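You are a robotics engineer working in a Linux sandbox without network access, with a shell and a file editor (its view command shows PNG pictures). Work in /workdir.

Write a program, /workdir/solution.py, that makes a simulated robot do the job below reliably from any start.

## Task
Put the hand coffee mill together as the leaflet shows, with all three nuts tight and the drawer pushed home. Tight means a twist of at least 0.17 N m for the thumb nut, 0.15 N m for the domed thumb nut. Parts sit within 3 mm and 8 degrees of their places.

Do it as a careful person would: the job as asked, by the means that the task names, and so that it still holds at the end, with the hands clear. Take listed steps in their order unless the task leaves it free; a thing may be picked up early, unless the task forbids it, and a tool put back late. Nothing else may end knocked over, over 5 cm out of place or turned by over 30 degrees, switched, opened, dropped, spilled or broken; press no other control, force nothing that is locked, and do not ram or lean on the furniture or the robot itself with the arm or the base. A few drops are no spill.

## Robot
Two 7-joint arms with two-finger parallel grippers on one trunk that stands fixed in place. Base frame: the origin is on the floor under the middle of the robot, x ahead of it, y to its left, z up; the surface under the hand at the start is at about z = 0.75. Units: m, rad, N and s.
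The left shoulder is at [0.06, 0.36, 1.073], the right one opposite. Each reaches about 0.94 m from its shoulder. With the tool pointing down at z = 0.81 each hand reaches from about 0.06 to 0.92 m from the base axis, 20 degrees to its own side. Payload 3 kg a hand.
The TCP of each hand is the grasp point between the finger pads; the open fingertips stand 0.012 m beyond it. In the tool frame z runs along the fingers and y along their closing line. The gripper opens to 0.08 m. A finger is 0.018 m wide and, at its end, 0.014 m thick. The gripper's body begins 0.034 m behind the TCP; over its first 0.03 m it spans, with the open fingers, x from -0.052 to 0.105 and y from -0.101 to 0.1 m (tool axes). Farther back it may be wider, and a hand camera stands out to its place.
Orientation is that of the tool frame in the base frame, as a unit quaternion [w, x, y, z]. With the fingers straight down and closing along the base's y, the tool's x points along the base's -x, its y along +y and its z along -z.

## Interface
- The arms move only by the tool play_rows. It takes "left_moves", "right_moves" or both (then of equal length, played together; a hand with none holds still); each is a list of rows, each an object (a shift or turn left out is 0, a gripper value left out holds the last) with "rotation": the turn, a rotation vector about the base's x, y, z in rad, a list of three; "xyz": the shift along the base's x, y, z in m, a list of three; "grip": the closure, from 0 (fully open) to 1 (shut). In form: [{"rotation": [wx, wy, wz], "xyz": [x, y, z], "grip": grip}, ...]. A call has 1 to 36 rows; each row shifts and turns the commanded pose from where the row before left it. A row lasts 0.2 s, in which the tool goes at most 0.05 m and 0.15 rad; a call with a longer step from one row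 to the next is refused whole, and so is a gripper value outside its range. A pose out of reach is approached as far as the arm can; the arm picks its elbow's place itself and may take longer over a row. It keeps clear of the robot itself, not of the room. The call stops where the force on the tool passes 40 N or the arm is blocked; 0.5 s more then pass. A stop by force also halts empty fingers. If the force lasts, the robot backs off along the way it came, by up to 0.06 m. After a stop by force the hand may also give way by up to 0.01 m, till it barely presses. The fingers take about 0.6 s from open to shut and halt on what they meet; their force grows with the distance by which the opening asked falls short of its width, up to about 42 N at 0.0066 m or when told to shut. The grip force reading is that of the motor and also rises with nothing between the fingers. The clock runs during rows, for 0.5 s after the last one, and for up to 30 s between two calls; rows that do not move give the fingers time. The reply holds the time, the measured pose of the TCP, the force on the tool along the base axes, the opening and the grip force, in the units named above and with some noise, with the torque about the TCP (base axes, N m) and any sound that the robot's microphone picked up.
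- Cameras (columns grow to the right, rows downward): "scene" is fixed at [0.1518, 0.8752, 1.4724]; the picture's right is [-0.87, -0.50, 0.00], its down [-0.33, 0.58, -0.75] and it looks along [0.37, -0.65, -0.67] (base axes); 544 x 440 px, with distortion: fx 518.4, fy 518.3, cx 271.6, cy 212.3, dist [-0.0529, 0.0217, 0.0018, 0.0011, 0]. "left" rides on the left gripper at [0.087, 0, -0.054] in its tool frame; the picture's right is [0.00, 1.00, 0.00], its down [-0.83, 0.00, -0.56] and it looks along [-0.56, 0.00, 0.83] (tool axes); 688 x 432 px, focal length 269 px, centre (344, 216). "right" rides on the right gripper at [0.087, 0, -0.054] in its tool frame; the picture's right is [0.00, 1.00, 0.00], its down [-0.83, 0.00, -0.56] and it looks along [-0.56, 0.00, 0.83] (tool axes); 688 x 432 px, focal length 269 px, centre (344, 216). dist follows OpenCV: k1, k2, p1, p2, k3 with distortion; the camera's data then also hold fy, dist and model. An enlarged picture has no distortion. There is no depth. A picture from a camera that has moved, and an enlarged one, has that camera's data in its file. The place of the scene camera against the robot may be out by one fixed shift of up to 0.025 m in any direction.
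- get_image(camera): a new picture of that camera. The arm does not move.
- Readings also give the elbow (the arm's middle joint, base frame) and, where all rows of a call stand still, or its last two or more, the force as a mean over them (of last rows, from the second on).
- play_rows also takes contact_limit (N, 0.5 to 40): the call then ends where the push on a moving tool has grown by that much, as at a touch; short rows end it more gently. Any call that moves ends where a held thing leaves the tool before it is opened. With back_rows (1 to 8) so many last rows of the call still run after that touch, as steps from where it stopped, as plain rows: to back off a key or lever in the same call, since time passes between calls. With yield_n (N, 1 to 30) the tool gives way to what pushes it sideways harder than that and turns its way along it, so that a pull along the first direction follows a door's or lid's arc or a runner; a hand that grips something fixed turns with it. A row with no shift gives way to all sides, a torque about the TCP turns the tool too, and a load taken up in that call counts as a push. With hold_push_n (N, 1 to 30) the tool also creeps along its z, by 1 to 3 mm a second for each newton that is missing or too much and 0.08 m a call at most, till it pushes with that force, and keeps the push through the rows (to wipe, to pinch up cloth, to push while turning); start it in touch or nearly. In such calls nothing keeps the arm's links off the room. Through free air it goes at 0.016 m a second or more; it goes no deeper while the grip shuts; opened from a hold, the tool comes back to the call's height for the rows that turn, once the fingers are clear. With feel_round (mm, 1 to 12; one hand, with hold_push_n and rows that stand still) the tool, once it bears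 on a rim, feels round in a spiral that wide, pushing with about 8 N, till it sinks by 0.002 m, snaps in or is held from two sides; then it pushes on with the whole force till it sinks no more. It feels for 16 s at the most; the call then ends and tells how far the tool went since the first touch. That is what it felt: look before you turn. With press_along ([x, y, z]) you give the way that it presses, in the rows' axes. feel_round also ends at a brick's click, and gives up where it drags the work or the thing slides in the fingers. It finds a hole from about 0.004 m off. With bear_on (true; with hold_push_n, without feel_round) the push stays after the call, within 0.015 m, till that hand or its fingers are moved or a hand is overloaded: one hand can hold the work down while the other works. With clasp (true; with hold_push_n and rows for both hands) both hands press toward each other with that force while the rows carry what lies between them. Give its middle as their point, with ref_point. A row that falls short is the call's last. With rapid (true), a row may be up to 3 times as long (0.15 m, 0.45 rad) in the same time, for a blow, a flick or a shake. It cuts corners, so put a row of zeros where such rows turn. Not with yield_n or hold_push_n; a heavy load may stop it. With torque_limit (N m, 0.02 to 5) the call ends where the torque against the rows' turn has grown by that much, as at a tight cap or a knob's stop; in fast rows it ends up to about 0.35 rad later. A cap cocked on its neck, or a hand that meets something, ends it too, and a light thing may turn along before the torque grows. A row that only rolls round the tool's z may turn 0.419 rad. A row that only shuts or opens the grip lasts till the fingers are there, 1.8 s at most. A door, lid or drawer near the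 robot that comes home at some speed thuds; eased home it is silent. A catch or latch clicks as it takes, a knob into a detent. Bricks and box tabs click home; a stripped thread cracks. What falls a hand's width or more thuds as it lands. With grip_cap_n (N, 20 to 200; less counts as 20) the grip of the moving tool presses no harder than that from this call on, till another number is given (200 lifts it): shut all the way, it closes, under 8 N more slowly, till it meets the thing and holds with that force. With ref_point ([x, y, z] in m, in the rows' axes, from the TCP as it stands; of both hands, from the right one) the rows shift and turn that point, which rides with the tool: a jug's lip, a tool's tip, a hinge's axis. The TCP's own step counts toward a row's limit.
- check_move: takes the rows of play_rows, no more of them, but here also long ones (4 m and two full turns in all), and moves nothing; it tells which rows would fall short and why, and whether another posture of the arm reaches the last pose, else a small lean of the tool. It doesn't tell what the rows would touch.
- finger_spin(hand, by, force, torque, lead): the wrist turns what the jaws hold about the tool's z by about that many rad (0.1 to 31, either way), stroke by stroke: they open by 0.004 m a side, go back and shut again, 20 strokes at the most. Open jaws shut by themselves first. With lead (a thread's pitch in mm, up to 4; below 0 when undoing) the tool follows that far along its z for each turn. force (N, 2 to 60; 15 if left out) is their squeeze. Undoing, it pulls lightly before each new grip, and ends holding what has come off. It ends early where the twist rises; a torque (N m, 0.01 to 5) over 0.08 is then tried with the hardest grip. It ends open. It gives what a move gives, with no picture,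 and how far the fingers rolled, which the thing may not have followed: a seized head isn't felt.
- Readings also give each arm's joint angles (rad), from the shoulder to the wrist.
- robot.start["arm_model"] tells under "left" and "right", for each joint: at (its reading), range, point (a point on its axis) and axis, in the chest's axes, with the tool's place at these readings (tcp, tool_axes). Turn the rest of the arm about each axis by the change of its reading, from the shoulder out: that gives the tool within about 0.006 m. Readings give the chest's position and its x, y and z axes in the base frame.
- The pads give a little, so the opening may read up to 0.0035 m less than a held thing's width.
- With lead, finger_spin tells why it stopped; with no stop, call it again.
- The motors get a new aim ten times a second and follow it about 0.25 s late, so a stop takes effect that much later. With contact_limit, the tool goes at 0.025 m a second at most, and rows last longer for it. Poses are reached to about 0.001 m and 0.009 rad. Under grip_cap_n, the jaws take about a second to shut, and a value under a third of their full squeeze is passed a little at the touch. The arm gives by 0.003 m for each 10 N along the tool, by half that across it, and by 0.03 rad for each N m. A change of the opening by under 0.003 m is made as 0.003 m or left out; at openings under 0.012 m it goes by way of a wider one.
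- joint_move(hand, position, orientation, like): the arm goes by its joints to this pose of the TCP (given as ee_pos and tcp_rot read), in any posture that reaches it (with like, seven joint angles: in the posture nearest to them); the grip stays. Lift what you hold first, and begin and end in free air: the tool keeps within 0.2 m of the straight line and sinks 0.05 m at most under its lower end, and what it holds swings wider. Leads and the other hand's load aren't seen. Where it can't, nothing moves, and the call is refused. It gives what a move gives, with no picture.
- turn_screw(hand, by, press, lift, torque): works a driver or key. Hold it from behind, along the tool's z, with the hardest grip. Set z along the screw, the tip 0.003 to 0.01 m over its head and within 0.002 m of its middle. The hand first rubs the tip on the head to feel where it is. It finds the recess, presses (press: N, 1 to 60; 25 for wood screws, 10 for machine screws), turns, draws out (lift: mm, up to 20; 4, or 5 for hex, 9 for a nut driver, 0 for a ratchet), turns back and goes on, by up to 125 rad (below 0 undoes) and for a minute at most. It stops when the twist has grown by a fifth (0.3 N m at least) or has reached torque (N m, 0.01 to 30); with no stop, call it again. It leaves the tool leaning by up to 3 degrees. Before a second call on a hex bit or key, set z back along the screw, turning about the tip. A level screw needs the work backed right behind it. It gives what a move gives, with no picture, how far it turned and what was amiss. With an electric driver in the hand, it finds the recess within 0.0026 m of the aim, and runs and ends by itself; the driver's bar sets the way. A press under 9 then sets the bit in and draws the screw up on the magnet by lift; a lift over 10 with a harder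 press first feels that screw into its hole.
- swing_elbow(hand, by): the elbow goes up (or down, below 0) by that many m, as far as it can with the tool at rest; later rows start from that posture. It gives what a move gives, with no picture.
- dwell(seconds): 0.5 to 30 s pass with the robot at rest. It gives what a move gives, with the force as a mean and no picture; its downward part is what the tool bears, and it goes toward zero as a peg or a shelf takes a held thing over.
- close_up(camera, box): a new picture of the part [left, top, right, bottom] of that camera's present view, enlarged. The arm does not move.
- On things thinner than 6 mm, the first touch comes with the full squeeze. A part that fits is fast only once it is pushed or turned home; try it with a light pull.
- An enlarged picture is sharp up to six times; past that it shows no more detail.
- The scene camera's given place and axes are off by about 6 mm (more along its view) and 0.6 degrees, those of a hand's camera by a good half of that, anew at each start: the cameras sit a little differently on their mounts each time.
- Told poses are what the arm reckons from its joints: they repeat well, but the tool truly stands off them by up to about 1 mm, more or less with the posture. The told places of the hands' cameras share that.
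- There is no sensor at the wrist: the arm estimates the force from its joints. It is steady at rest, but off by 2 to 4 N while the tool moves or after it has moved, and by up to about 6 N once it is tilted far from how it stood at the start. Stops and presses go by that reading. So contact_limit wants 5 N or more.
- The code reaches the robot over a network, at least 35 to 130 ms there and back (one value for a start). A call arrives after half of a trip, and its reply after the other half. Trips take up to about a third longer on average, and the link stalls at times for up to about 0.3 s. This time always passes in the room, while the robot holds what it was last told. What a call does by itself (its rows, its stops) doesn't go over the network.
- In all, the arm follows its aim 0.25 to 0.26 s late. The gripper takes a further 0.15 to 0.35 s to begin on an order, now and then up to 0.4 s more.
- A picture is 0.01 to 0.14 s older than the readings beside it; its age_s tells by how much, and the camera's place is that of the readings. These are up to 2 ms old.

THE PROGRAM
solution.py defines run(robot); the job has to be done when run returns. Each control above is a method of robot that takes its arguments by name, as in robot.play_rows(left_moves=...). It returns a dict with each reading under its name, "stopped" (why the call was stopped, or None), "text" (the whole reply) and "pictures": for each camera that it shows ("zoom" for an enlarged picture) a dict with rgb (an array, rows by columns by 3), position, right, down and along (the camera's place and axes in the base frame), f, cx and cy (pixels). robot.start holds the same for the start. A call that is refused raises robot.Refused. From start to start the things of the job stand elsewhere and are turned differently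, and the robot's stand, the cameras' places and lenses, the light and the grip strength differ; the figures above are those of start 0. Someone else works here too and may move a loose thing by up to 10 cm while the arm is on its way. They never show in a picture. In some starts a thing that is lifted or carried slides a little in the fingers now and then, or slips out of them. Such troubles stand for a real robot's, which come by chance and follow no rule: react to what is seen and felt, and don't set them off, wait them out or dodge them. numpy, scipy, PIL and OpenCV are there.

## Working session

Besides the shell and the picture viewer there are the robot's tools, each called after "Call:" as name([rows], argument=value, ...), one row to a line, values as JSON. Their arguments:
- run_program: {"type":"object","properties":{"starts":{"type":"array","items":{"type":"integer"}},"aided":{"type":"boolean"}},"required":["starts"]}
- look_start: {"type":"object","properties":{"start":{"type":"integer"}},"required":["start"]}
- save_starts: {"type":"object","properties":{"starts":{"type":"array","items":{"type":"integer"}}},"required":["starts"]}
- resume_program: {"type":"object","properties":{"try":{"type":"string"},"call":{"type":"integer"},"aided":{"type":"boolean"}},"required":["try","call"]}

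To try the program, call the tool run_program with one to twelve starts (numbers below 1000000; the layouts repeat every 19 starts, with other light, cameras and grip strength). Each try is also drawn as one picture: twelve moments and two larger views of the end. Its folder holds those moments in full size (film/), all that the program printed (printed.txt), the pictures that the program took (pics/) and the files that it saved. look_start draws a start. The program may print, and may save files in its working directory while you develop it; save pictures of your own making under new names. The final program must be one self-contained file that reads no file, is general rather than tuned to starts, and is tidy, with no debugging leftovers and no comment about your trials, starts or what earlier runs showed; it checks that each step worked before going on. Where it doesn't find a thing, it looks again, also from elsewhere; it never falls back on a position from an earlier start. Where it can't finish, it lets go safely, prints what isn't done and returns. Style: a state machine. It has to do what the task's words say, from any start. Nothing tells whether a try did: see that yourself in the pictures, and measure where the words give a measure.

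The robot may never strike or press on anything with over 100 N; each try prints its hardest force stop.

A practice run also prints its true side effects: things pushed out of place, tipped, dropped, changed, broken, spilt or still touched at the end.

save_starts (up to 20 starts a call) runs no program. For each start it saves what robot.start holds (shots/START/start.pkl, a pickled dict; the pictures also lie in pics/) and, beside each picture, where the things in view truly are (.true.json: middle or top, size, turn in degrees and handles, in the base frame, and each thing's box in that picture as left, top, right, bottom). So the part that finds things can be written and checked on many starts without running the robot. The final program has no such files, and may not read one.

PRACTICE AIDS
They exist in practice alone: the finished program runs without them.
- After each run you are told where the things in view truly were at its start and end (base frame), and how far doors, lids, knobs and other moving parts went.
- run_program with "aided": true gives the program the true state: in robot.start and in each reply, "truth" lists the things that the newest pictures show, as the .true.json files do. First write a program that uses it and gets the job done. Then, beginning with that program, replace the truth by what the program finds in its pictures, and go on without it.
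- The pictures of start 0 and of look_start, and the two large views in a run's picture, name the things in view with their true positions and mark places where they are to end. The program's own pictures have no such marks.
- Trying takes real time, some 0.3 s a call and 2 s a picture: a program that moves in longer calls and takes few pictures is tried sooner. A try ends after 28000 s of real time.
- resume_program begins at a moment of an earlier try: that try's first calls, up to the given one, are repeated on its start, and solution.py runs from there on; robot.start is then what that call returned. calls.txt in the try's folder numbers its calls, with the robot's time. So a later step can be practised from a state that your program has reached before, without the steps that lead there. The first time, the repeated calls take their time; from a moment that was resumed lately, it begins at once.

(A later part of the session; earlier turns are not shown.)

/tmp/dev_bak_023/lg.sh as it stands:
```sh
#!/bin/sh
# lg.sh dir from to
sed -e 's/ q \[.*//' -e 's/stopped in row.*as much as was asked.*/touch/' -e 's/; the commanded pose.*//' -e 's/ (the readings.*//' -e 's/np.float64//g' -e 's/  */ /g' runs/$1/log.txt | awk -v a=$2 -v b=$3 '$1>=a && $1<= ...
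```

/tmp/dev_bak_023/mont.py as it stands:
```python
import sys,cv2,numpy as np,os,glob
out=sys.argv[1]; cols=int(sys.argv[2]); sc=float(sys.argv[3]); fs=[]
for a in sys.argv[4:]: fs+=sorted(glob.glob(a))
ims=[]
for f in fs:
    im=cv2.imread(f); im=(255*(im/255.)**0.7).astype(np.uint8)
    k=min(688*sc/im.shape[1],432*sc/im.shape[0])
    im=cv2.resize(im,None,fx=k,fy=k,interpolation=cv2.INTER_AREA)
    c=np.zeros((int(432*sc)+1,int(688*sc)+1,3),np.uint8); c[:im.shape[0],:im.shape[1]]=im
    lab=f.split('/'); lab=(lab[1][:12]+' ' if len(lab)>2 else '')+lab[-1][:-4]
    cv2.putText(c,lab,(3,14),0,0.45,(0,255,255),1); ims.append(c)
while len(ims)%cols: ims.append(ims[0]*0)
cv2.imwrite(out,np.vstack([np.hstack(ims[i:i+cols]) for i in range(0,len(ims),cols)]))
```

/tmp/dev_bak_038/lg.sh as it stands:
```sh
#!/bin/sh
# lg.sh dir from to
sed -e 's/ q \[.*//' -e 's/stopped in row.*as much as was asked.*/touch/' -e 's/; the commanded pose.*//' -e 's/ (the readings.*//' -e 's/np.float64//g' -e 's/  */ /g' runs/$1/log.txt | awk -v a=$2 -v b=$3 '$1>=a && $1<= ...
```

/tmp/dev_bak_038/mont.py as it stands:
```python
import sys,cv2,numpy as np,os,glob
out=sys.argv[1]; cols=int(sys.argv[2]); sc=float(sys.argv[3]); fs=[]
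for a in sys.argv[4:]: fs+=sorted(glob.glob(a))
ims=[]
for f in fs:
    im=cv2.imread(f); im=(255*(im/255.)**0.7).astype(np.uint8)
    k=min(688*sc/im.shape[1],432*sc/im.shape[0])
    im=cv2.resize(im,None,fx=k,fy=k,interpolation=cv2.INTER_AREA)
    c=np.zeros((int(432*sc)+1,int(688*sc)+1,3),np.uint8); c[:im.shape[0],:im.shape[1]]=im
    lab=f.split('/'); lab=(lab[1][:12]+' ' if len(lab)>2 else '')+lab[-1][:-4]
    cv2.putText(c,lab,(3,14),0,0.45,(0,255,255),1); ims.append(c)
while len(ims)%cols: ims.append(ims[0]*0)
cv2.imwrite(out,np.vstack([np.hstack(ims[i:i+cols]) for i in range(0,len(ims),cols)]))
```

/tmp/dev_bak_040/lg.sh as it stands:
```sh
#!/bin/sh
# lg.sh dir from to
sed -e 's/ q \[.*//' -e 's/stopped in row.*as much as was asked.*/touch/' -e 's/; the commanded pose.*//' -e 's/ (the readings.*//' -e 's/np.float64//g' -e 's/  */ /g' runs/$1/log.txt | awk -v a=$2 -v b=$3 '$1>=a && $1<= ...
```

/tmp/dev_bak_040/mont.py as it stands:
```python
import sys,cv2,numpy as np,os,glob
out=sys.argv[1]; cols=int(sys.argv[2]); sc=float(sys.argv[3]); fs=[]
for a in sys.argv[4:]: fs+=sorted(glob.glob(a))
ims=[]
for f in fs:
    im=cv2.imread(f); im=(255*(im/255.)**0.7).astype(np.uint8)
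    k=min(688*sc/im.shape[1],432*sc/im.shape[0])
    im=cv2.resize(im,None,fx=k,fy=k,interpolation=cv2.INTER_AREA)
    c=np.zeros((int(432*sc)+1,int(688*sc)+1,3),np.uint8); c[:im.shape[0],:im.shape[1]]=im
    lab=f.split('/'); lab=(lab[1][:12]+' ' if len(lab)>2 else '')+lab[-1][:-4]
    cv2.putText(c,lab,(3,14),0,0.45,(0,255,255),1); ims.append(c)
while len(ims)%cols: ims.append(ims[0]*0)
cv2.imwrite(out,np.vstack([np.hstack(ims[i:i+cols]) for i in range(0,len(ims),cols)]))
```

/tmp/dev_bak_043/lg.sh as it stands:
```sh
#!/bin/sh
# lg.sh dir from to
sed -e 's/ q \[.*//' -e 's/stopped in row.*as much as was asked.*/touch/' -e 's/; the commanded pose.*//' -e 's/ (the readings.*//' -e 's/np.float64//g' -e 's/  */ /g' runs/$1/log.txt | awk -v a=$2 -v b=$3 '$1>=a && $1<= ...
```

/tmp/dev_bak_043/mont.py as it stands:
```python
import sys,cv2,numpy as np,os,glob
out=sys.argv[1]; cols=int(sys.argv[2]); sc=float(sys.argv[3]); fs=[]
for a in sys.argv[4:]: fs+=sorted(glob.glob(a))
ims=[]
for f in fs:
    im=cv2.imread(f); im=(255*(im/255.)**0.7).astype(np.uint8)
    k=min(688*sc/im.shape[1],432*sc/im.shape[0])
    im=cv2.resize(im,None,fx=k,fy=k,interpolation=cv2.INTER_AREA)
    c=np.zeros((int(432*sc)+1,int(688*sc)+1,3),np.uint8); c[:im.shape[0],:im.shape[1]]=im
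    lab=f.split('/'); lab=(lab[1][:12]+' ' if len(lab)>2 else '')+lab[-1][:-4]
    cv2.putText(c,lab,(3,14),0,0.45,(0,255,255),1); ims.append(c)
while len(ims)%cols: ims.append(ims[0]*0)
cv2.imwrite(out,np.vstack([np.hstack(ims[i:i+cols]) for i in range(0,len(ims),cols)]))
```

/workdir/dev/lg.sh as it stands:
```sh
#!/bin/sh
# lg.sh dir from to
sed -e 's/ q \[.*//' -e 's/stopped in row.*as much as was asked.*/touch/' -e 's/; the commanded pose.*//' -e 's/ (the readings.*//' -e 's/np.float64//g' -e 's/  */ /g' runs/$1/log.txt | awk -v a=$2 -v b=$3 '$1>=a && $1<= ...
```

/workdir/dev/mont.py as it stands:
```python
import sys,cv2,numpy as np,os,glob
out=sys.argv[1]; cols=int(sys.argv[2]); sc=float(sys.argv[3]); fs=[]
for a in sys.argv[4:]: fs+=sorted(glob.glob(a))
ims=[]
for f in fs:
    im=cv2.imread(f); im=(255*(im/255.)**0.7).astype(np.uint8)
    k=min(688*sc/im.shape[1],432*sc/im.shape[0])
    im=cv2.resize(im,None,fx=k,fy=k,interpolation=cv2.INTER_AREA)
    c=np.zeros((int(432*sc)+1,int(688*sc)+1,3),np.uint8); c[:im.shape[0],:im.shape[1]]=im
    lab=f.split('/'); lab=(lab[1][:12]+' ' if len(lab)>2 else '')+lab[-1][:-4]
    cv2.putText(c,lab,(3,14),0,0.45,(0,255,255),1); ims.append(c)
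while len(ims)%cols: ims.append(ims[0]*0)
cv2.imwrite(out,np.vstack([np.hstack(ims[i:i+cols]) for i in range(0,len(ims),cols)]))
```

```bash
cd /workdir; sh dev/lg.sh 043_start112 1374 1480 170; for s in 104 105 106 107 108 109 110 111 113; do echo == $s; awk '/SEAT drawer/{p=1} p' runs/043_start$s/log.txt | sed -e 's/ q \[.*//' -e 's/stopped in row.*as much as was asked.*/touch/' -e 's/  */ /g' | grep -E "feel|wriggle|grip|SETBACK|match drawer|move" | cut -c1-150 | head -14; done
```

```text
1374.2 c728 PLAN domed nut
1374.2 c728 move right drawer at [538.4 93.9 749.1] y-18.9 t0.2 h1.2>0.6 lean -0.30>-0.30 fit cpu 0.2
1374.2 c728 GRASP drawer
1381.9 c731 call swing_elbow 1.6s None 
1387.1 c736 call swing_elbow 1.3s None 
1388.2 c739 calib right [ 0.96 2.76 -2.55] [-0.0019 -0.0004 -0.0015] met 0.70 [627.6 379.8 749.9] y-57.4 t0.0
1391.4 c742 fit d184 sight_case case met 0.79 d [-0.2 -0.1 0.1] [ 0. -0. 0.1] [627.4 379.8 750.0] y-57.3 t0.0
1394.6 c744 fit d185 match drawer met 0.73 d [1. 1.8 1. ] [0. 0.1 0. ] [539.4 95.7 750.1] y-18.8 t0.2
1397.1 c746 feel short 0.0 F [0.1, -1.2, -0.6] side [-0.6 -0. 0. ]
1400.6 c750 grip 4.7 20.1
1401.6 c752 fit d186 match drawer met 0.65 d [0.4 0.1 0.8] [-0.2 -0.1 0.2] [539.9 95.9 770.7] y-18.6 t0.2
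1401.6 c752 CARRY drawer
1403.9 c753 SEAT drawer
1403.9 c754 fit d187 match drawer met 0.63 d [-0.4 0.1 0.1] [0.1 0.1 0. ] [454.4 268.6 770.3] y-57.5 t0.3
1412.2 c764 track [ 1.05 1.23 -0.23 0.91 0.13 0.75 0.34] real [ 1.15 0.96 -0.24 1.43 0.13 0.52 0.36]
1412.2 c764 feel short 70.5 F [-0.1, -3.6, -2.1] side [-59.3 -38.1 -0.2]
1426.3 c765 call play_rows 14.1s stopped in row 2 (right hand): it sank and bears again, or is held from two sides
1426.3 c765 wriggle short 5.2 F [-1.1, -3.1, -0.2] side [-4.5 -2.7 1.6]
1428.0 c767 grip 13.5 0.1
1430.3 c769 CHECK drawer
1430.3 c770 fit d188 sight_case case met 0.74 d [4. 1.6 1. ] [-0.1 0. -0.3] [631.4 381.4 751.0] y-57.7 t0.1
1430.3 c771 fit d189 match drawer met 0.29 d [ 0.5 -0.9 -0.7] [-0.3 0.6 0.6] rel [1.1 -116.6 12.1] y2.9 t0.7
1430.3 c771 fit d190 match drawer met 0.33 d [ 0.1 -1.4 -4.4] [ 1.1 -2. 0.6] rel [1.2 -117.2 8.4] y3.0 t2.3
1430.3 c771 fit d191 match drawer met 0.66 d [-3.9 -3.7 -6.1] [ 1. -1.9 -0.2] rel [0.9 -118.2 4.5] y2.1 t9.0
1430.3 c771 PLAN drawer
1430.3 c771 PUSH drawer
1432.5 c773 fit d192 sight_case case met 0.84 d [ 1.7 3.8 -0.8] [ 0. -0. 0.3] [633.1 385.2 750.3] y-57.4 t0.0
1432.5 c774 fit d193 match drawer met 0.27 d [-0.5 -1.3 -0.3] [ 0.3 0.4 -1.5] rel [0.9 -119.3 12.5] y0.6 t0.5
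1432.5 c774 fit d194 match drawer met 0.45 d [-5.4 -6.9 -3.6] [ 0. -1.1 -0.8] rel [2.9 -126.5 9.2] y1.4 t1.1
1436.5 c776 track [ 1.13 1.22 -0.26 1.02 0.05 0.51 0.48] real [ 1.21 1.05 -0.28 1.37 0.04 0.36 0.51]
1436.5 c776 feel short 51.1 F [-2.5, -4.4, -0.8] side [-41.8 -29.1 -4.5]
1439.3 c779 fit d195 sight_case case met 0.72 d [5.7 0.9 0.6] [-0. 0.1 3.4] [638.8 386.1 750.8] y-53.9 t0.1
1439.3 c780 fit d196 match drawer met 0.23 d [ 0.8 -0.6 -0.9] [ 0.4 0.7 -0.8] rel [0.7 -113.9 12.0] y-0.8 t0.8
1439.3 c780 fit d197 match drawer met 0.48 d [-4.6 -5.7 -4.4] [ 0.7 -0.9 -0.4] rel [1.6 -121.4 8.5] y-0.4 t1.1
1442.9 c782 track [ 1.08 1.23 -0.2 1. 0.03 0.51 0.4 ] real [ 1.16 1.03 -0.23 1.41 0.02 0.31 0.43]
1442.9 c782 feel short 58.9 F [-0.3, -2.3, 0.1] side [-47.1 -35.1 -5.5]
1445.5 c785 fit d198 sight_case case met 0.75 d [ 5.7 -0.4 0.9] [0. 0.2 3.3] [644.5 385.7 751.8] y-50.7 t0.2
1445.5 c786 fit d199 match drawer met 0.21 d [-0.3 -1.1 1. ] [ 0.5 -0.7 0.1] rel [-2.9 -120.9 13.8] y0.1 t0.8
1445.5 c786 fit d200 match drawer met 0.73 d [ 5. -0.8 -9. ] [ 5.7 -6.8 -1.5] rel [0.1 -116.6 3.8] y-1.5 t8.8
1449.4 c788 track [ 1.03 1.24 -0.15 0.97 0.01 0.51 0.31] real [ 1.1 1.03 -0.17 1.41 0. 0.28 0.35]
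1449.4 c788 feel short 62.6 F [0.5, -2.9, -0.2] side [-48.8 -37.4 -12. ]
1452.2 c791 fit d201 sight_case case met 0.62 d [ 2.4 -0.2 0.6] [0. 0.1 2.9] [647.0 385.5 752.1] y-47.7 t0.1
1452.2 c792 fit d202 match drawer met 0.16 d [-1.2 -1.6 0.8] [-0.2 0.1 0. ] rel [-6.5 -122.4 13.6] y0.0 t0.2
1452.2 c792 fit d203 match drawer met 0.49 d [ 5.6 -6.9 -7.7] [ 3.2 -3.3 -1.3] rel [2.0 -120.9 5.1] y-1.3 t4.6
1452.2 c792 SETBACK the drawer does not go home
1452.2 c792 RECOVER drawer
1452.2 c792 PLAN drawer
1452.2 c792 PUSH drawer
1453.7 c794 fit d204 sight_case case met 0.75 d [ 5.5 0.4 -0.3] [ 0. 0.1 -0.1] [652.4 385.8 751.2] y-47.8 t0.1
1453.7 c795 fit d205 match drawer met 0.60 d [-3.1 1.2 -0.1] [ 1.2 -1.2 0.1] rel [-0.9 -122.4 5.0] y-1.2 t6.2
1457.5 c797 track [ 0.99 1.23 -0.11 0.98 -0. 0.49 0.24] real [ 1.04 1.03 -0.12 1.4 -0.01 0.28 0.27]
1457.5 c797 feel short 59.3 F [-0.1, -2.4, 0.7] side [-44.4 -37.6 -12.1]
1460.3 c800 fit d206 sight_case case met 0.71 d [4.3 0.2 0.2] [-0. 0.1 3.3] [656.7 386.1 751.4] y-44.6 t0.1
1460.3 c801 fit d207 match drawer met 0.26 d [ 0.7 0.9 -1.7] [-0.5 0.5 -1.1] rel [-0.0 -121.4 11.0] y-1.1 t0.7
1460.3 c801 fit d208 match drawer met 0.63 d [ 0.7 1.1 -8. ] [ 4.6 -4.5 -1.3] rel [-0.1 -121.2 4.8] y-1.3 t6.4
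1464.1 c803 track [ 0.94 1.25 -0.05 0.95 -0.02 0.5 0.16] real [ 0.97 1.04 -0.06 1.38 -0.03 0.29 0.18]
1464.1 c803 feel short 60.6 F [0.0, -4.0, -0.1] side [-42.5 -41.5 -12.6]
1466.9 c806 fit d209 sight_case case met 0.55 d [ 2.5 -0.3 1.3] [-0. 0. 3.7] [659.3 385.7 752.7] y-40.9 t0.1
1466.9 c807 fit d210 match drawer met 0.33 d [-2.3 -3.4 0. ] [ 1.3 -0.1 -1.1] rel [-2.7 -125.8 12.8] y-1.1 t1.3
1466.9 c807 fit d211 match drawer met 0.60 d [ 5.6 -0.4 -9. ] [ 4.7 -4. -1.8] rel [1.3 -118.3 3.7] y-1.8 t6.2
1470.7 c809 track [ 0.9 1.26 0. 0.91 -0.04 0.52 0.07] real [ 0.91 1.04 -0. 1.37 -0.05 0.29 0.09]
1470.7 c809 feel short 60.3 F [0.1, -3.5, -0.4] side [-39.8 -43.5 -13.2]
1473.5 c812 fit d212 sight_case case met 0.51 d [5.3 1.3 0.7] [-0. -0. 2.1] [664.6 387.0 752.2] y-38.8 t0.0
1473.5 c813 fit d213 match drawer met 0.16 d [-1.2 0.2 0.7] [0.4 0. 0. ] rel [-7.5 -118.8 13.5] y0.0 t0.4
1473.5 c813 fit d214 match drawer met 0.33 d [ 0.6 -10.1 -0.7] [ 2.9 -0.2 1.7] rel [0.3 -125.7 12.1] y1.7 t2.9
1473.5 c814 fit d215 match drawer met 0.54 d [ 4.5 -2.6 -0.4] [-1.2 0.3 -1.1] rel [5.2 -63.4 12.4] y-1.1 t1.2
1473.5 c814 PLAN drawer
1473.5 c814 LEAVE drawer
== 104
1007.9 c546 fit d143 match drawer met 0.71 d [-0.1 0.2 -0.1] [ 0.1 0.2 -0. ] [578.5 363.3 770.9] y-147.2 t0.1
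1018.2 c555 feel short 0.7 F [-1.5, -1.3, -1.7] side [0.3 1. 0. ]
1019.5 c556 grip 13.6 0.1
1021.6 c560 fit d145 match drawer met 0.70 d [ 1.6 -0.1 -0.7] [-0.1 0.3 -0.6] rel [-1.3 -108.6 12.1] y-0.4 t0.3
1024.2 c563 fit d147 match drawer met 0.66 d [ 0.9 0.1 -1.1] [-0.2 -0.5 0.2] rel [-0.8 -108.3 11.7] y-0.2 t0.5
1030.3 c565 feel short -0.2 F [-0.4, -1.7, -1.0] side [ 0.5 0. -0.8]
1033.6 c569 fit d149 match drawer met 0.48 d [ 0.9 -0.5 -0.6] [-0.8 -0.2 0. ] rel [-0.5 -63.3 12.2] y0.0 t0.8
1033.6 c569 fit d150 match drawer met 0.51 d [ 1.2 -0.7 -0.7] [-0.9 -0.4 0.3] rel [-0.6 -63.0 12.1] y0.3 t1.0
== 105
1031.5 c586 fit d161 match drawer met 0.68 d [ 0.3 0.4 -0.5] [ 0.2 -0.1 0.1] [550.1 132.9 771.1] y21.7 t0.2
1042.7 c596 feel short -0.3 F [-2.2, -1.0, 2.5] side [-0.8 0. -0.3]
1043.9 c597 grip 14.3 0.0
1046.2 c601 fit d163 match drawer met 0.60 d [-1.1 0.8 -0.1] [ 0.7 -0.8 -1.1] rel [-0.8 -109.4 12.7] y-1.2 t1.0
1057.5 c605 fit d165 match drawer met 0.71 d [-0.7 -0.7 -1.1] [0.4 0.2 1. ] rel [-0.9 -109.8 11.7] y-0.3 t0.4
1062.9 c607 feel short 1.7 F [1.8, -6.2, -2.2] side [ 0.7 -1.5 -0.1]
1066.2 c611 fit d167 match drawer met 0.67 d [-0.5 -0. 1.2] [-1. -0.5 -0. ] rel [-0.5 -64.8 14.0] y-0.0 t1.1
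== 106
 991.4 c569 fit d165 match drawer met 0.71 d [-0.3 0.7 0.1] [0.1 0.2 0.2] [376.7 37.9 770.5] y-36.9 t0.4
1002.2 c579 feel short -0.3 F [-2.8, -0.8, 3.5] side [-0.1 0.5 -0.1]
1003.7 c580 grip 13.7 0.0
1005.9 c584 fit d167 match drawer met 0.68 d [-0.8 1.3 -0.3] [ 0.1 0. -0.5] rel [-1.4 -117.3 12.5] y-0.5 t0.1
1013.5 c586 call joint_move 4.2s None 
1021.1 c590 fit d169 match drawer met 0.73 d [-1. 0.8 -0.7] [ 0.4 -0.1 -0.2] rel [-1.3 -117.2 12.1] y-0.6 t0.4
1026.6 c592 feel short 1.3 F [-4.6, -6.6, 1.6] side [ 0.2 -1.8 -0.1]
1029.8 c596 fit d171 match drawer met 0.59 d [-0.5 -0.3 1.6] [-0.7 0.5 0.1] rel [-0.2 -65.0 14.4] y0.1 t0.9
== 107
1136.0 c703 fit d163 match drawer met 0.73 d [-0.9 0.7 -0.2] [-0.2 0.2 0.1] [590.1 100.4 771.1] y-13.6 t0.3
1144.5 c713 feel short 60.8 F [-0.3, -0.7, 1.6] side [-14.9 -58.9 -0.3]
1149.8 c714 wriggle short 55.0 F [1.3, -1.3, 1.6] side [-13.6 -53.2 0.4]
1150.6 c715 SETBACK the drawer will not go in
1156.3 c718 fit d164 match drawer met 0.77 d [-1. 0.7 -0.2] [ 0.5 1.5 -0.2] rel [42.8 -157.5 14.3] y89.8 t1.5
1160.2 c722 feel short 0.8 F [1.2, -1.6, 2.7] side [0.4 0.1 0.8]
1161.3 c723 grip 13.6 0.0
1162.5 c725 fit d165 match drawer met 0.80 d [-0.1 0.2 0.2] [0. 0. 0.1] rel [43.3 -158.1 0.3] y90.2 t0.1
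1162.5 c725 move right drawer at [643.6 133.8 750.2] y76.4 t0.0 h2.9>1.3 lean -0.45>-0.45 fit cpu 0.3
1192.8 c742 fit d167 match drawer met 0.41 d [-1.8 0.7 0. ] [-0.1 0. 1.3] rel [36.2 -167.9 0.4] y91.4 t0.1
1192.8 c742 fit d168 match drawer met 0.64 d [-1.3 3.7 -0.1] [ 0.2 0. -0.1] rel [35.9 -164.9 0.2] y90.0 t0.2
1195.5 c744 feel short 0.0 F [1.7, -0.6, 2.3] side [0.2 0.3 0. ]
1199.1 c748 grip 4.6 33.4
1200.1 c750 fit d169 match drawer met 0.62 d [1.1 2.2 0.9] [-0.4 -0.4 0.3] rel [36.6 -162.6 20.9] y90.2 t0.4
== 108
1041.6 c593 fit d167 match drawer met 0.58 d [ 0.1 0.7 -0.3] [ 0. -0.3 0. ] [491.8 107.5 770.2] y-61.2 t0.1
1041.6 c593 fit d168 match drawer met 0.58 d [ 0.1 0.7 -0.4] [ 0. -0.3 0. ] [491.8 107.6 770.2] y-61.2 t0.1
1050.5 c602 feel short 71.3 F [1.2, -0.4, -0.7] side [-62.2 -35. -0.3]
1063.2 c603 wriggle short -8.2 F [-0.9, 0.7, 0.2] side [ 7.1 4.1 -0.4]
1065.2 c605 grip 13.7 0.0
1067.5 c609 fit d170 match drawer met 0.67 d [-1.6 2.9 -1.3] [-0.1 -0.9 -1.6] rel [-3.3 -108.5 11.5] y-1.5 t0.9
1075.3 c612 fit d172 match drawer met 0.69 d [-4. -0. -1.3] [ 0.4 -0.4 -0. ] rel [-2.1 -112.0 11.5] y-1.5 t0.6
1080.7 c614 feel short 1.8 F [-2.1, -3.1, 0.6] side [-1.4 -1.1 -0.3]
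1084.0 c618 fit d174 match drawer met 0.61 d [-0.2 0.4 2.5] [-0.3 0.9 0.2] rel [-0.4 -64.9 15.3] y0.2 t1.0
== 109
1159.6 c635 fit d173 match drawer met 0.58 d [ 0.1 0.3 -0.4] [ 0.1 0.1 -0.5] [553.5 189.7 770.2] y-33.6 t0.2
1159.6 c635 fit d174 match drawer met 0.58 d [ 0.1 0.3 -0.4] [ 0.1 0.1 -0.5] [553.5 189.7 770.2] y-33.6 t0.2
1171.2 c645 feel short 0.1 F [-2.6, -0.4, 2.9] side [ 0.5 -0.4 0.1]
1172.4 c646 grip 13.6 0.1
1174.5 c650 fit d176 match drawer met 0.53 d [ 1.7 1.5 -0.6] [-0.2 0.1 0.6] rel [0.6 -107.5 12.2] y0.5 t0.3
1174.5 c650 fit d177 match drawer met 0.55 d [ 2. 2.1 -0.7] [ 0.1 -0.1 0.6] rel [0.6 -106.9 12.1] y0.5 t0.1
1182.7 c653 fit d179 match drawer met 0.66 d [ 0.5 -1.1 -1.1] [ 0.3 0.1 -0.1] rel [1.0 -108.1 11.7] y0.4 t0.3
1187.9 c655 feel short 1.1 F [1.3, -1.9, 1.2] side [-0.6 -0.9 -1.1]
1191.1 c659 fit d181 match drawer met 0.60 d [-0.1 -0.5 2.3] [-0.7 0.4 0.3] rel [0.2 -64.8 15.1] y0.3 t0.8
== 110
1110.7 c613 fit d170 match drawer met 0.61 d [ 0.3 -0.4 0.6] [-0.2 0.1 0. ] [398.5 -100.6 770.9] y-32.0 t0.3
1122.6 c623 feel short 0.8 F [0.2, -0.3, 1.6] side [-1. -0.3 -0.4]
1123.9 c624 grip 14.4 0.0
1126.2 c628 fit d172 match drawer met 0.63 d [-0.2 1.7 -0.5] [ 0.1 -0.6 -0.3] rel [-1.1 -108.5 12.3] y-0.3 t0.6
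1138.2 c633 fit d174 match drawer met 0.69 d [-0.9 0. -1.1] [ 0.4 -0.3 0.3] rel [-0.8 -108.9 11.7] y-0.0 t0.5
1143.9 c635 feel short 0.7 F [-2.0, -3.2, -1.4] side [-0.8 -0.3 -0.2]
1147.2 c639 fit d176 match drawer met 0.64 d [-1.2 -0.4 1.9] [-0.9 0.3 0. ] rel [-0.9 -65.2 14.7] y0.0 t0.9
== 111
1624.6 c838 fit d216 match drawer met 0.64 d [0.2 0.2 0.3] [ 0.1 0. -0.1] [458.6 171.0 771.2] y-41.6 t0.2
1635.2 c848 feel short -0.1 F [-0.1, -1.2, 1.8] side [0.2 0. 0.4]
1636.8 c849 grip 13.5 0.1
1638.9 c853 fit d218 match drawer met 0.62 d [ 0.9 0.7 -0.8] [-0.2 0. 0.1] rel [0.2 -107.6 12.0] y-0.4 t0.2
1652.0 c858 fit d220 match drawer met 0.66 d [-0.2 -1. -0.9] [ 0.5 -0.4 0.2] rel [0.5 -108.5 11.9] y-0.2 t0.6
1657.2 c860 feel short 0.5 F [0.1, -1.6, -2.6] side [-0.7 -0.1 -0.4]
1660.3 c864 fit d222 match drawer met 0.67 d [ 0.1 -0.6 1.7] [-0.2 0.3 -0.1] rel [0.5 -64.6 14.5] y-0.1 t0.4
== 113
1064.1 c583 fit d152 match drawer met 0.71 d [ 0.4 -0.8 -0.3] [ 0.1 -0. -0. ] [645.8 384.1 769.6] y-165.7 t0.2
1076.2 c593 feel short -0.1 F [0.5, -0.4, -2.6] side [ 0.8 0.1 -0.4]
1077.5 c594 grip 14.5 0.0
1079.8 c598 fit d154 match drawer met 0.68 d [ 1.1 -1.3 -0.8] [-0.2 0.5 -0.4] rel [-0.8 -107.7 12.0] y-0.3 t0.5
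1081.9 c601 fit d156 match drawer met 0.70 d [ 1. 0.8 -1.3] [-0.6 -0.4 0.4] rel [-1.1 -108.3 11.5] y0.1 t0.8
1087.4 c603 feel short 1.7 F [-1.1, 0.3, -0.1] side [-0.4 1.7 -0.7]
1090.8 c607 fit d158 match drawer met 0.57 d [0.9 0.3 0.7] [-0.6 -0.4 0. ] rel [-0.9 -65.0 13.5] y0.0 t0.7
1090.8 c607 fit d159 match drawer met 0.57 d [0.9 0.1 0.6] [-1.3 -0.4 0.2] rel [-0.9 -64.8 13.4] y0.2 t1.3
1096.5 c609 feel short 3.6 F [-2.6, 4.8, 0.4] side [ 0.2 3.8 -0.7]
1099.6 c613 fit d161 match drawer met 0.52 d [ 1. 0.2 -0.3] [ 0.4 -0.3 -0.2] rel [-1.0 -64.8 12.5] y-0.2 t0.5
1099.6 c613 fit d162 match drawer met 0.52 d [ 1.1 0. -0.7] [ 0.6 -0.4 -0.2] rel [-1.1 -64.6 12.1] y-0.2 t0.7
```

```bash
cd /workdir; ls runs/043_start112 | grep -E "d19[0-9]|d18[7-9]|d215"; python3 dev/mont.py /tmp/m.png 2 0.9 runs/043_start112/d187_drawer0.jpg runs/043_start112/d191_drawer0.jpg runs/043_start112/d200_drawer0.jpg runs/043_start112/d215_drawer0.jpg
```

```text
d187_drawer0.jpg
d188_case0.jpg
d189_drawer0.jpg
d190_drawer0.jpg
d191_drawer0.jpg
d192_case0.jpg
d193_drawer0.jpg
d194_drawer0.jpg
d195_case0.jpg
d196_drawer0.jpg
d197_drawer0.jpg
d198_case0.jpg
d199_drawer0.jpg
d215_drawer0.jpg
```

View /tmp/m.png

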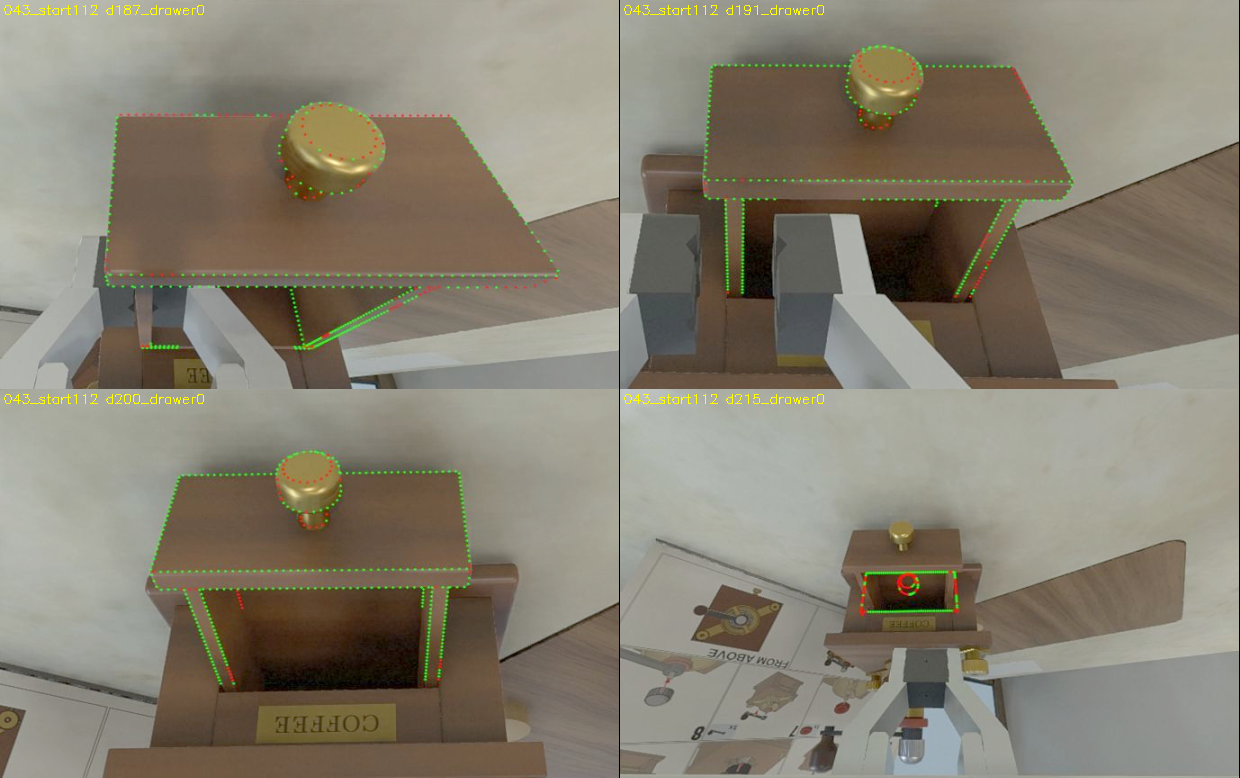

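```bash
cd /workdir; sed -e 's/ q \[.*//' -e 's/  */ /g' runs/043_start112/log.txt | awk '/TIGHTEN first/{p=1} /GRASP collar/{p=0} p' | grep -E "finger_spin|match (first|second)|SETBACK|TIGHTEN" | sed -e 's/d \[.*rel/rel/' | cut -c1-170 | head -90
```

```text
 407.7 c232 TIGHTEN first thumb nut
 413.8 c235 fit d042 match first met 0.82 rel [58.0 58.0 98.5] y57.0 t0.3
 429.6 c243 fit d044 match first met 0.82 rel [57.7 58.7 96.8] y57.2 t0.2
 443.5 c249 fit d046 match first met 0.80 rel [57.7 58.6 96.3] y57.1 t0.2
 457.4 c255 fit d048 match first met 0.78 rel [57.7 58.8 95.8] y56.5 t0.4
 471.6 c261 fit d050 match first met 0.80 rel [57.6 58.8 94.5] y56.3 t0.4
 485.6 c267 fit d052 match first met 0.83 rel [57.6 58.5 94.5] y56.0 t0.2
 500.1 c273 fit d054 match first met 0.81 rel [57.9 58.5 93.7] y55.7 t0.2
 513.5 c279 fit d056 match first met 0.82 rel [57.7 58.5 93.4] y55.5 t0.2
 527.5 c285 fit d058 match first met 0.83 rel [58.0 58.6 92.9] y55.1 t0.1
 540.2 c291 fit d060 match first met 0.81 rel [57.9 58.5 92.1] y55.0 t0.2
 553.8 c297 fit d062 match first met 0.79 rel [57.6 58.6 91.2] y54.9 t0.3
 567.2 c303 fit d064 match first met 0.83 rel [58.2 58.5 91.5] y54.4 t0.2
 576.6 c307 call finger_spin 6.6s None 0.698
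 592.3 c314 fit d066 match first met 0.82 rel [57.4 58.6 91.3] y54.1 t0.3
 601.6 c318 call finger_spin 6.7s None 0.698
 616.7 c325 fit d068 match first met 0.81 rel [57.7 58.6 91.0] y53.7 t0.3
 626.0 c329 call finger_spin 6.7s None 0.698
 641.2 c336 fit d070 match first met 0.81 rel [57.7 58.6 91.4] y53.8 t0.2
 650.5 c340 call finger_spin 6.7s None 0.698
 666.2 c347 fit d072 match first met 0.84 rel [58.2 58.4 91.5] y53.6 t0.1
 674.9 c351 call finger_spin 6.1s None 0.698
 676.7 c352 SETBACK the first thumb nut does not go home
 677.9 c353 TIGHTEN first thumb nut
 679.2 c356 fit d074 match first met 0.80 rel [57.7 58.3 91.6] y53.4 t0.3
 695.5 c364 fit d076 match first met 0.80 rel [57.8 58.6 91.2] y53.3 t0.2
 711.0 c368 call finger_spin 12.9s the twist at the wrist rose to the torque asked for 0.017
 718.1 c372 fit d077 match second met 0.82 rel [-45.7 -174.7 0.0] y53.3 t0.0
 725.1 c380 fit d078 match second met 0.82 rel [-47.1 -175.1 21.1] y53.3 t0.5
 728.0 c382 fit d079 match second met 0.86 rel [-58.3 -59.8 108.7] y0.1 t0.2
 735.1 c392 fit d082 match second met 0.84 rel [-58.3 -57.6 97.3] y0.2 t0.1
 735.1 c392 TIGHTEN second thumb nut
 738.9 c395 fit d084 match second met 0.82 rel [-57.9 -58.1 97.7] y52.7 t0.1
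 754.8 c403 fit d086 match second met 0.83 rel [-58.2 -58.5 97.0] y53.3 t0.2
 768.6 c409 fit d088 match second met 0.81 rel [-58.3 -58.6 96.1] y53.9 t0.1
 782.0 c415 fit d090 match second met 0.80 rel [-57.7 -58.5 95.6] y54.0 t0.2
 795.0 c421 fit d092 match second met 0.84 rel [-58.5 -58.4 94.2] y54.2 t0.3
 808.8 c427 fit d094 match second met 0.81 rel [-58.1 -58.4 93.5] y54.3 t0.2
 822.5 c433 fit d096 match second met 0.82 rel [-58.3 -58.5 92.6] y54.6 t0.2
 836.3 c439 fit d098 match second met 0.82 rel [-57.9 -58.4 92.1] y54.9 t0.2
 849.9 c445 fit d100 match second met 0.81 rel [-58.2 -58.4 91.9] y55.3 t0.1
 862.7 c451 fit d102 match second met 0.81 rel [-58.1 -58.4 91.7] y55.3 t0.1
 872.0 c455 call finger_spin 6.7s None 0.698
 886.5 c462 fit d104 match second met 0.81 rel [-58.3 -58.4 91.9] y55.3 t0.1
 903.3 c466 call finger_spin 14.2s the twist at the wrist rose to the torque asked for 0.367
 917.2 c473 fit d106 match second met 0.80 rel [-58.3 -58.4 91.8] y55.5 t0.1
 934.0 c477 call finger_spin 14.2s the twist at the wrist rose to the torque asked for 0.314
 948.2 c484 fit d108 match second met 0.81 rel [-58.3 -58.5 92.1] y55.9 t0.1
 958.2 c488 call finger_spin 7.3s None 0.698
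 959.9 c489 SETBACK the second thumb nut does not go home
 961.1 c490 TIGHTEN second thumb nut
 962.4 c493 fit d110 match second met 0.83 rel [-58.1 -58.2 91.9] y56.2 t0.0
 977.9 c501 fit d112 match second met 0.81 rel [-58.1 -58.4 91.7] y56.7 t0.1
 987.8 c505 call finger_spin 7.3s None 0.698
1002.7 c512 fit d114 match second met 0.82 rel [-58.5 -58.4 91.7] y57.0 t0.1
1021.3 c516 call finger_spin 16.0s None 0.698
1036.0 c523 fit d116 match second met 0.82 rel [-58.2 -58.4 91.7] y57.2 t0.1
1051.2 c527 call finger_spin 12.6s the twist at the wrist rose to the torque asked for 0.0
```

```bash
cd /workdir; grep -h "finger_spin" runs/04[0-3]_*/log.txt runs/03[6-9]_*/log.txt | sed -e 's/ q \[.*//' -e 's/  */ /g' | awk '{$1="";$2="";print}' | sed -e 's/stopped.*torque asked[^0-9-]*/STOP /' | awk '{print $(NF-1), $NF}' | sort | uniq -c | sort -k3 -n | head -70; sed -n 1,80p dev/a_geom.py
```

```text
      5 for 0.0
     23 for 0.017
     24 for 0.035
      2 for 0.14
      1 for 0.157
      2 for 0.175
      4 for 0.244
      1 for 0.262
      2 for 0.297
      2 for 0.314
      2 for 0.367
      4 for 0.436
      1 for 0.471
     15 None 0.698
import math
from collections import Counter, namedtuple
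from contextlib import suppress
from dataclasses import dataclass, replace
from enum import Enum, auto
from functools import cached_property
from itertools import islice, product

import cv2
import numpy as np
from scipy.spatial import ConvexHull, cKDTree
from scipy.spatial.transform import Rotation

MM = 1e-3
X, Y, Z = np.eye(3)
TABLE = 0.75
NEAR_EDGE = 0.25            # the table begins beyond this x


class Setback(Exception):
    """A step did not go as planned."""


# --------------------------------------------------------------------------- poses

def turn(vector):
    return cv2.Rodrigues(np.asarray(vector, float))[0]


def turn_between(start, end):
    """The rotation vector, in the outer axes, that takes one orientation to another."""
    return Rotation.from_matrix(end[:3, :3] @ start[:3, :3].T).as_rotvec()


def pose(position=(0, 0, 0), rotation=None, yaw=0.0):
    result = np.eye(4)
    result[:3, :3] = turn(Z * yaw) if rotation is None else rotation
    result[:3, 3] = position
    return result


def inverse(frame):
    return pose(-frame[:3, :3].T @ frame[:3, 3], frame[:3, :3].T)


def carry(frame, points):
    return np.asarray(points) @ frame[:3, :3].T + frame[:3, 3]


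def nudged(frame, step):
    """The frame shifted by step[:3] and turned about its origin by step[3:], in the outer axes."""
    return pose(frame[:3, 3] + step[:3], turn(step[3:]) @ frame[:3, :3])


def shifted(frame, shift):
    return pose(frame[:3, 3] + shift, frame[:3, :3])


def at_height(frame, z):
    return shifted(frame, Z * (z - frame[2, 3]))


def pivoted(frame, point, vector):
    """The frame turned about a point."""
    return pose(point, turn(vector)) @ shifted(frame, -point)


def apart(one, other):
    return np.linalg.norm(one[:3, 3] - other[:3, 3])


def yaw_of(frame):
    return math.atan2(frame[1, 0], frame[0, 0])


def tilt_of(frame):
    return math.acos(np.clip(frame[2, 2], -1, 1))


def wrap(angle, period=2 * math.pi):
```

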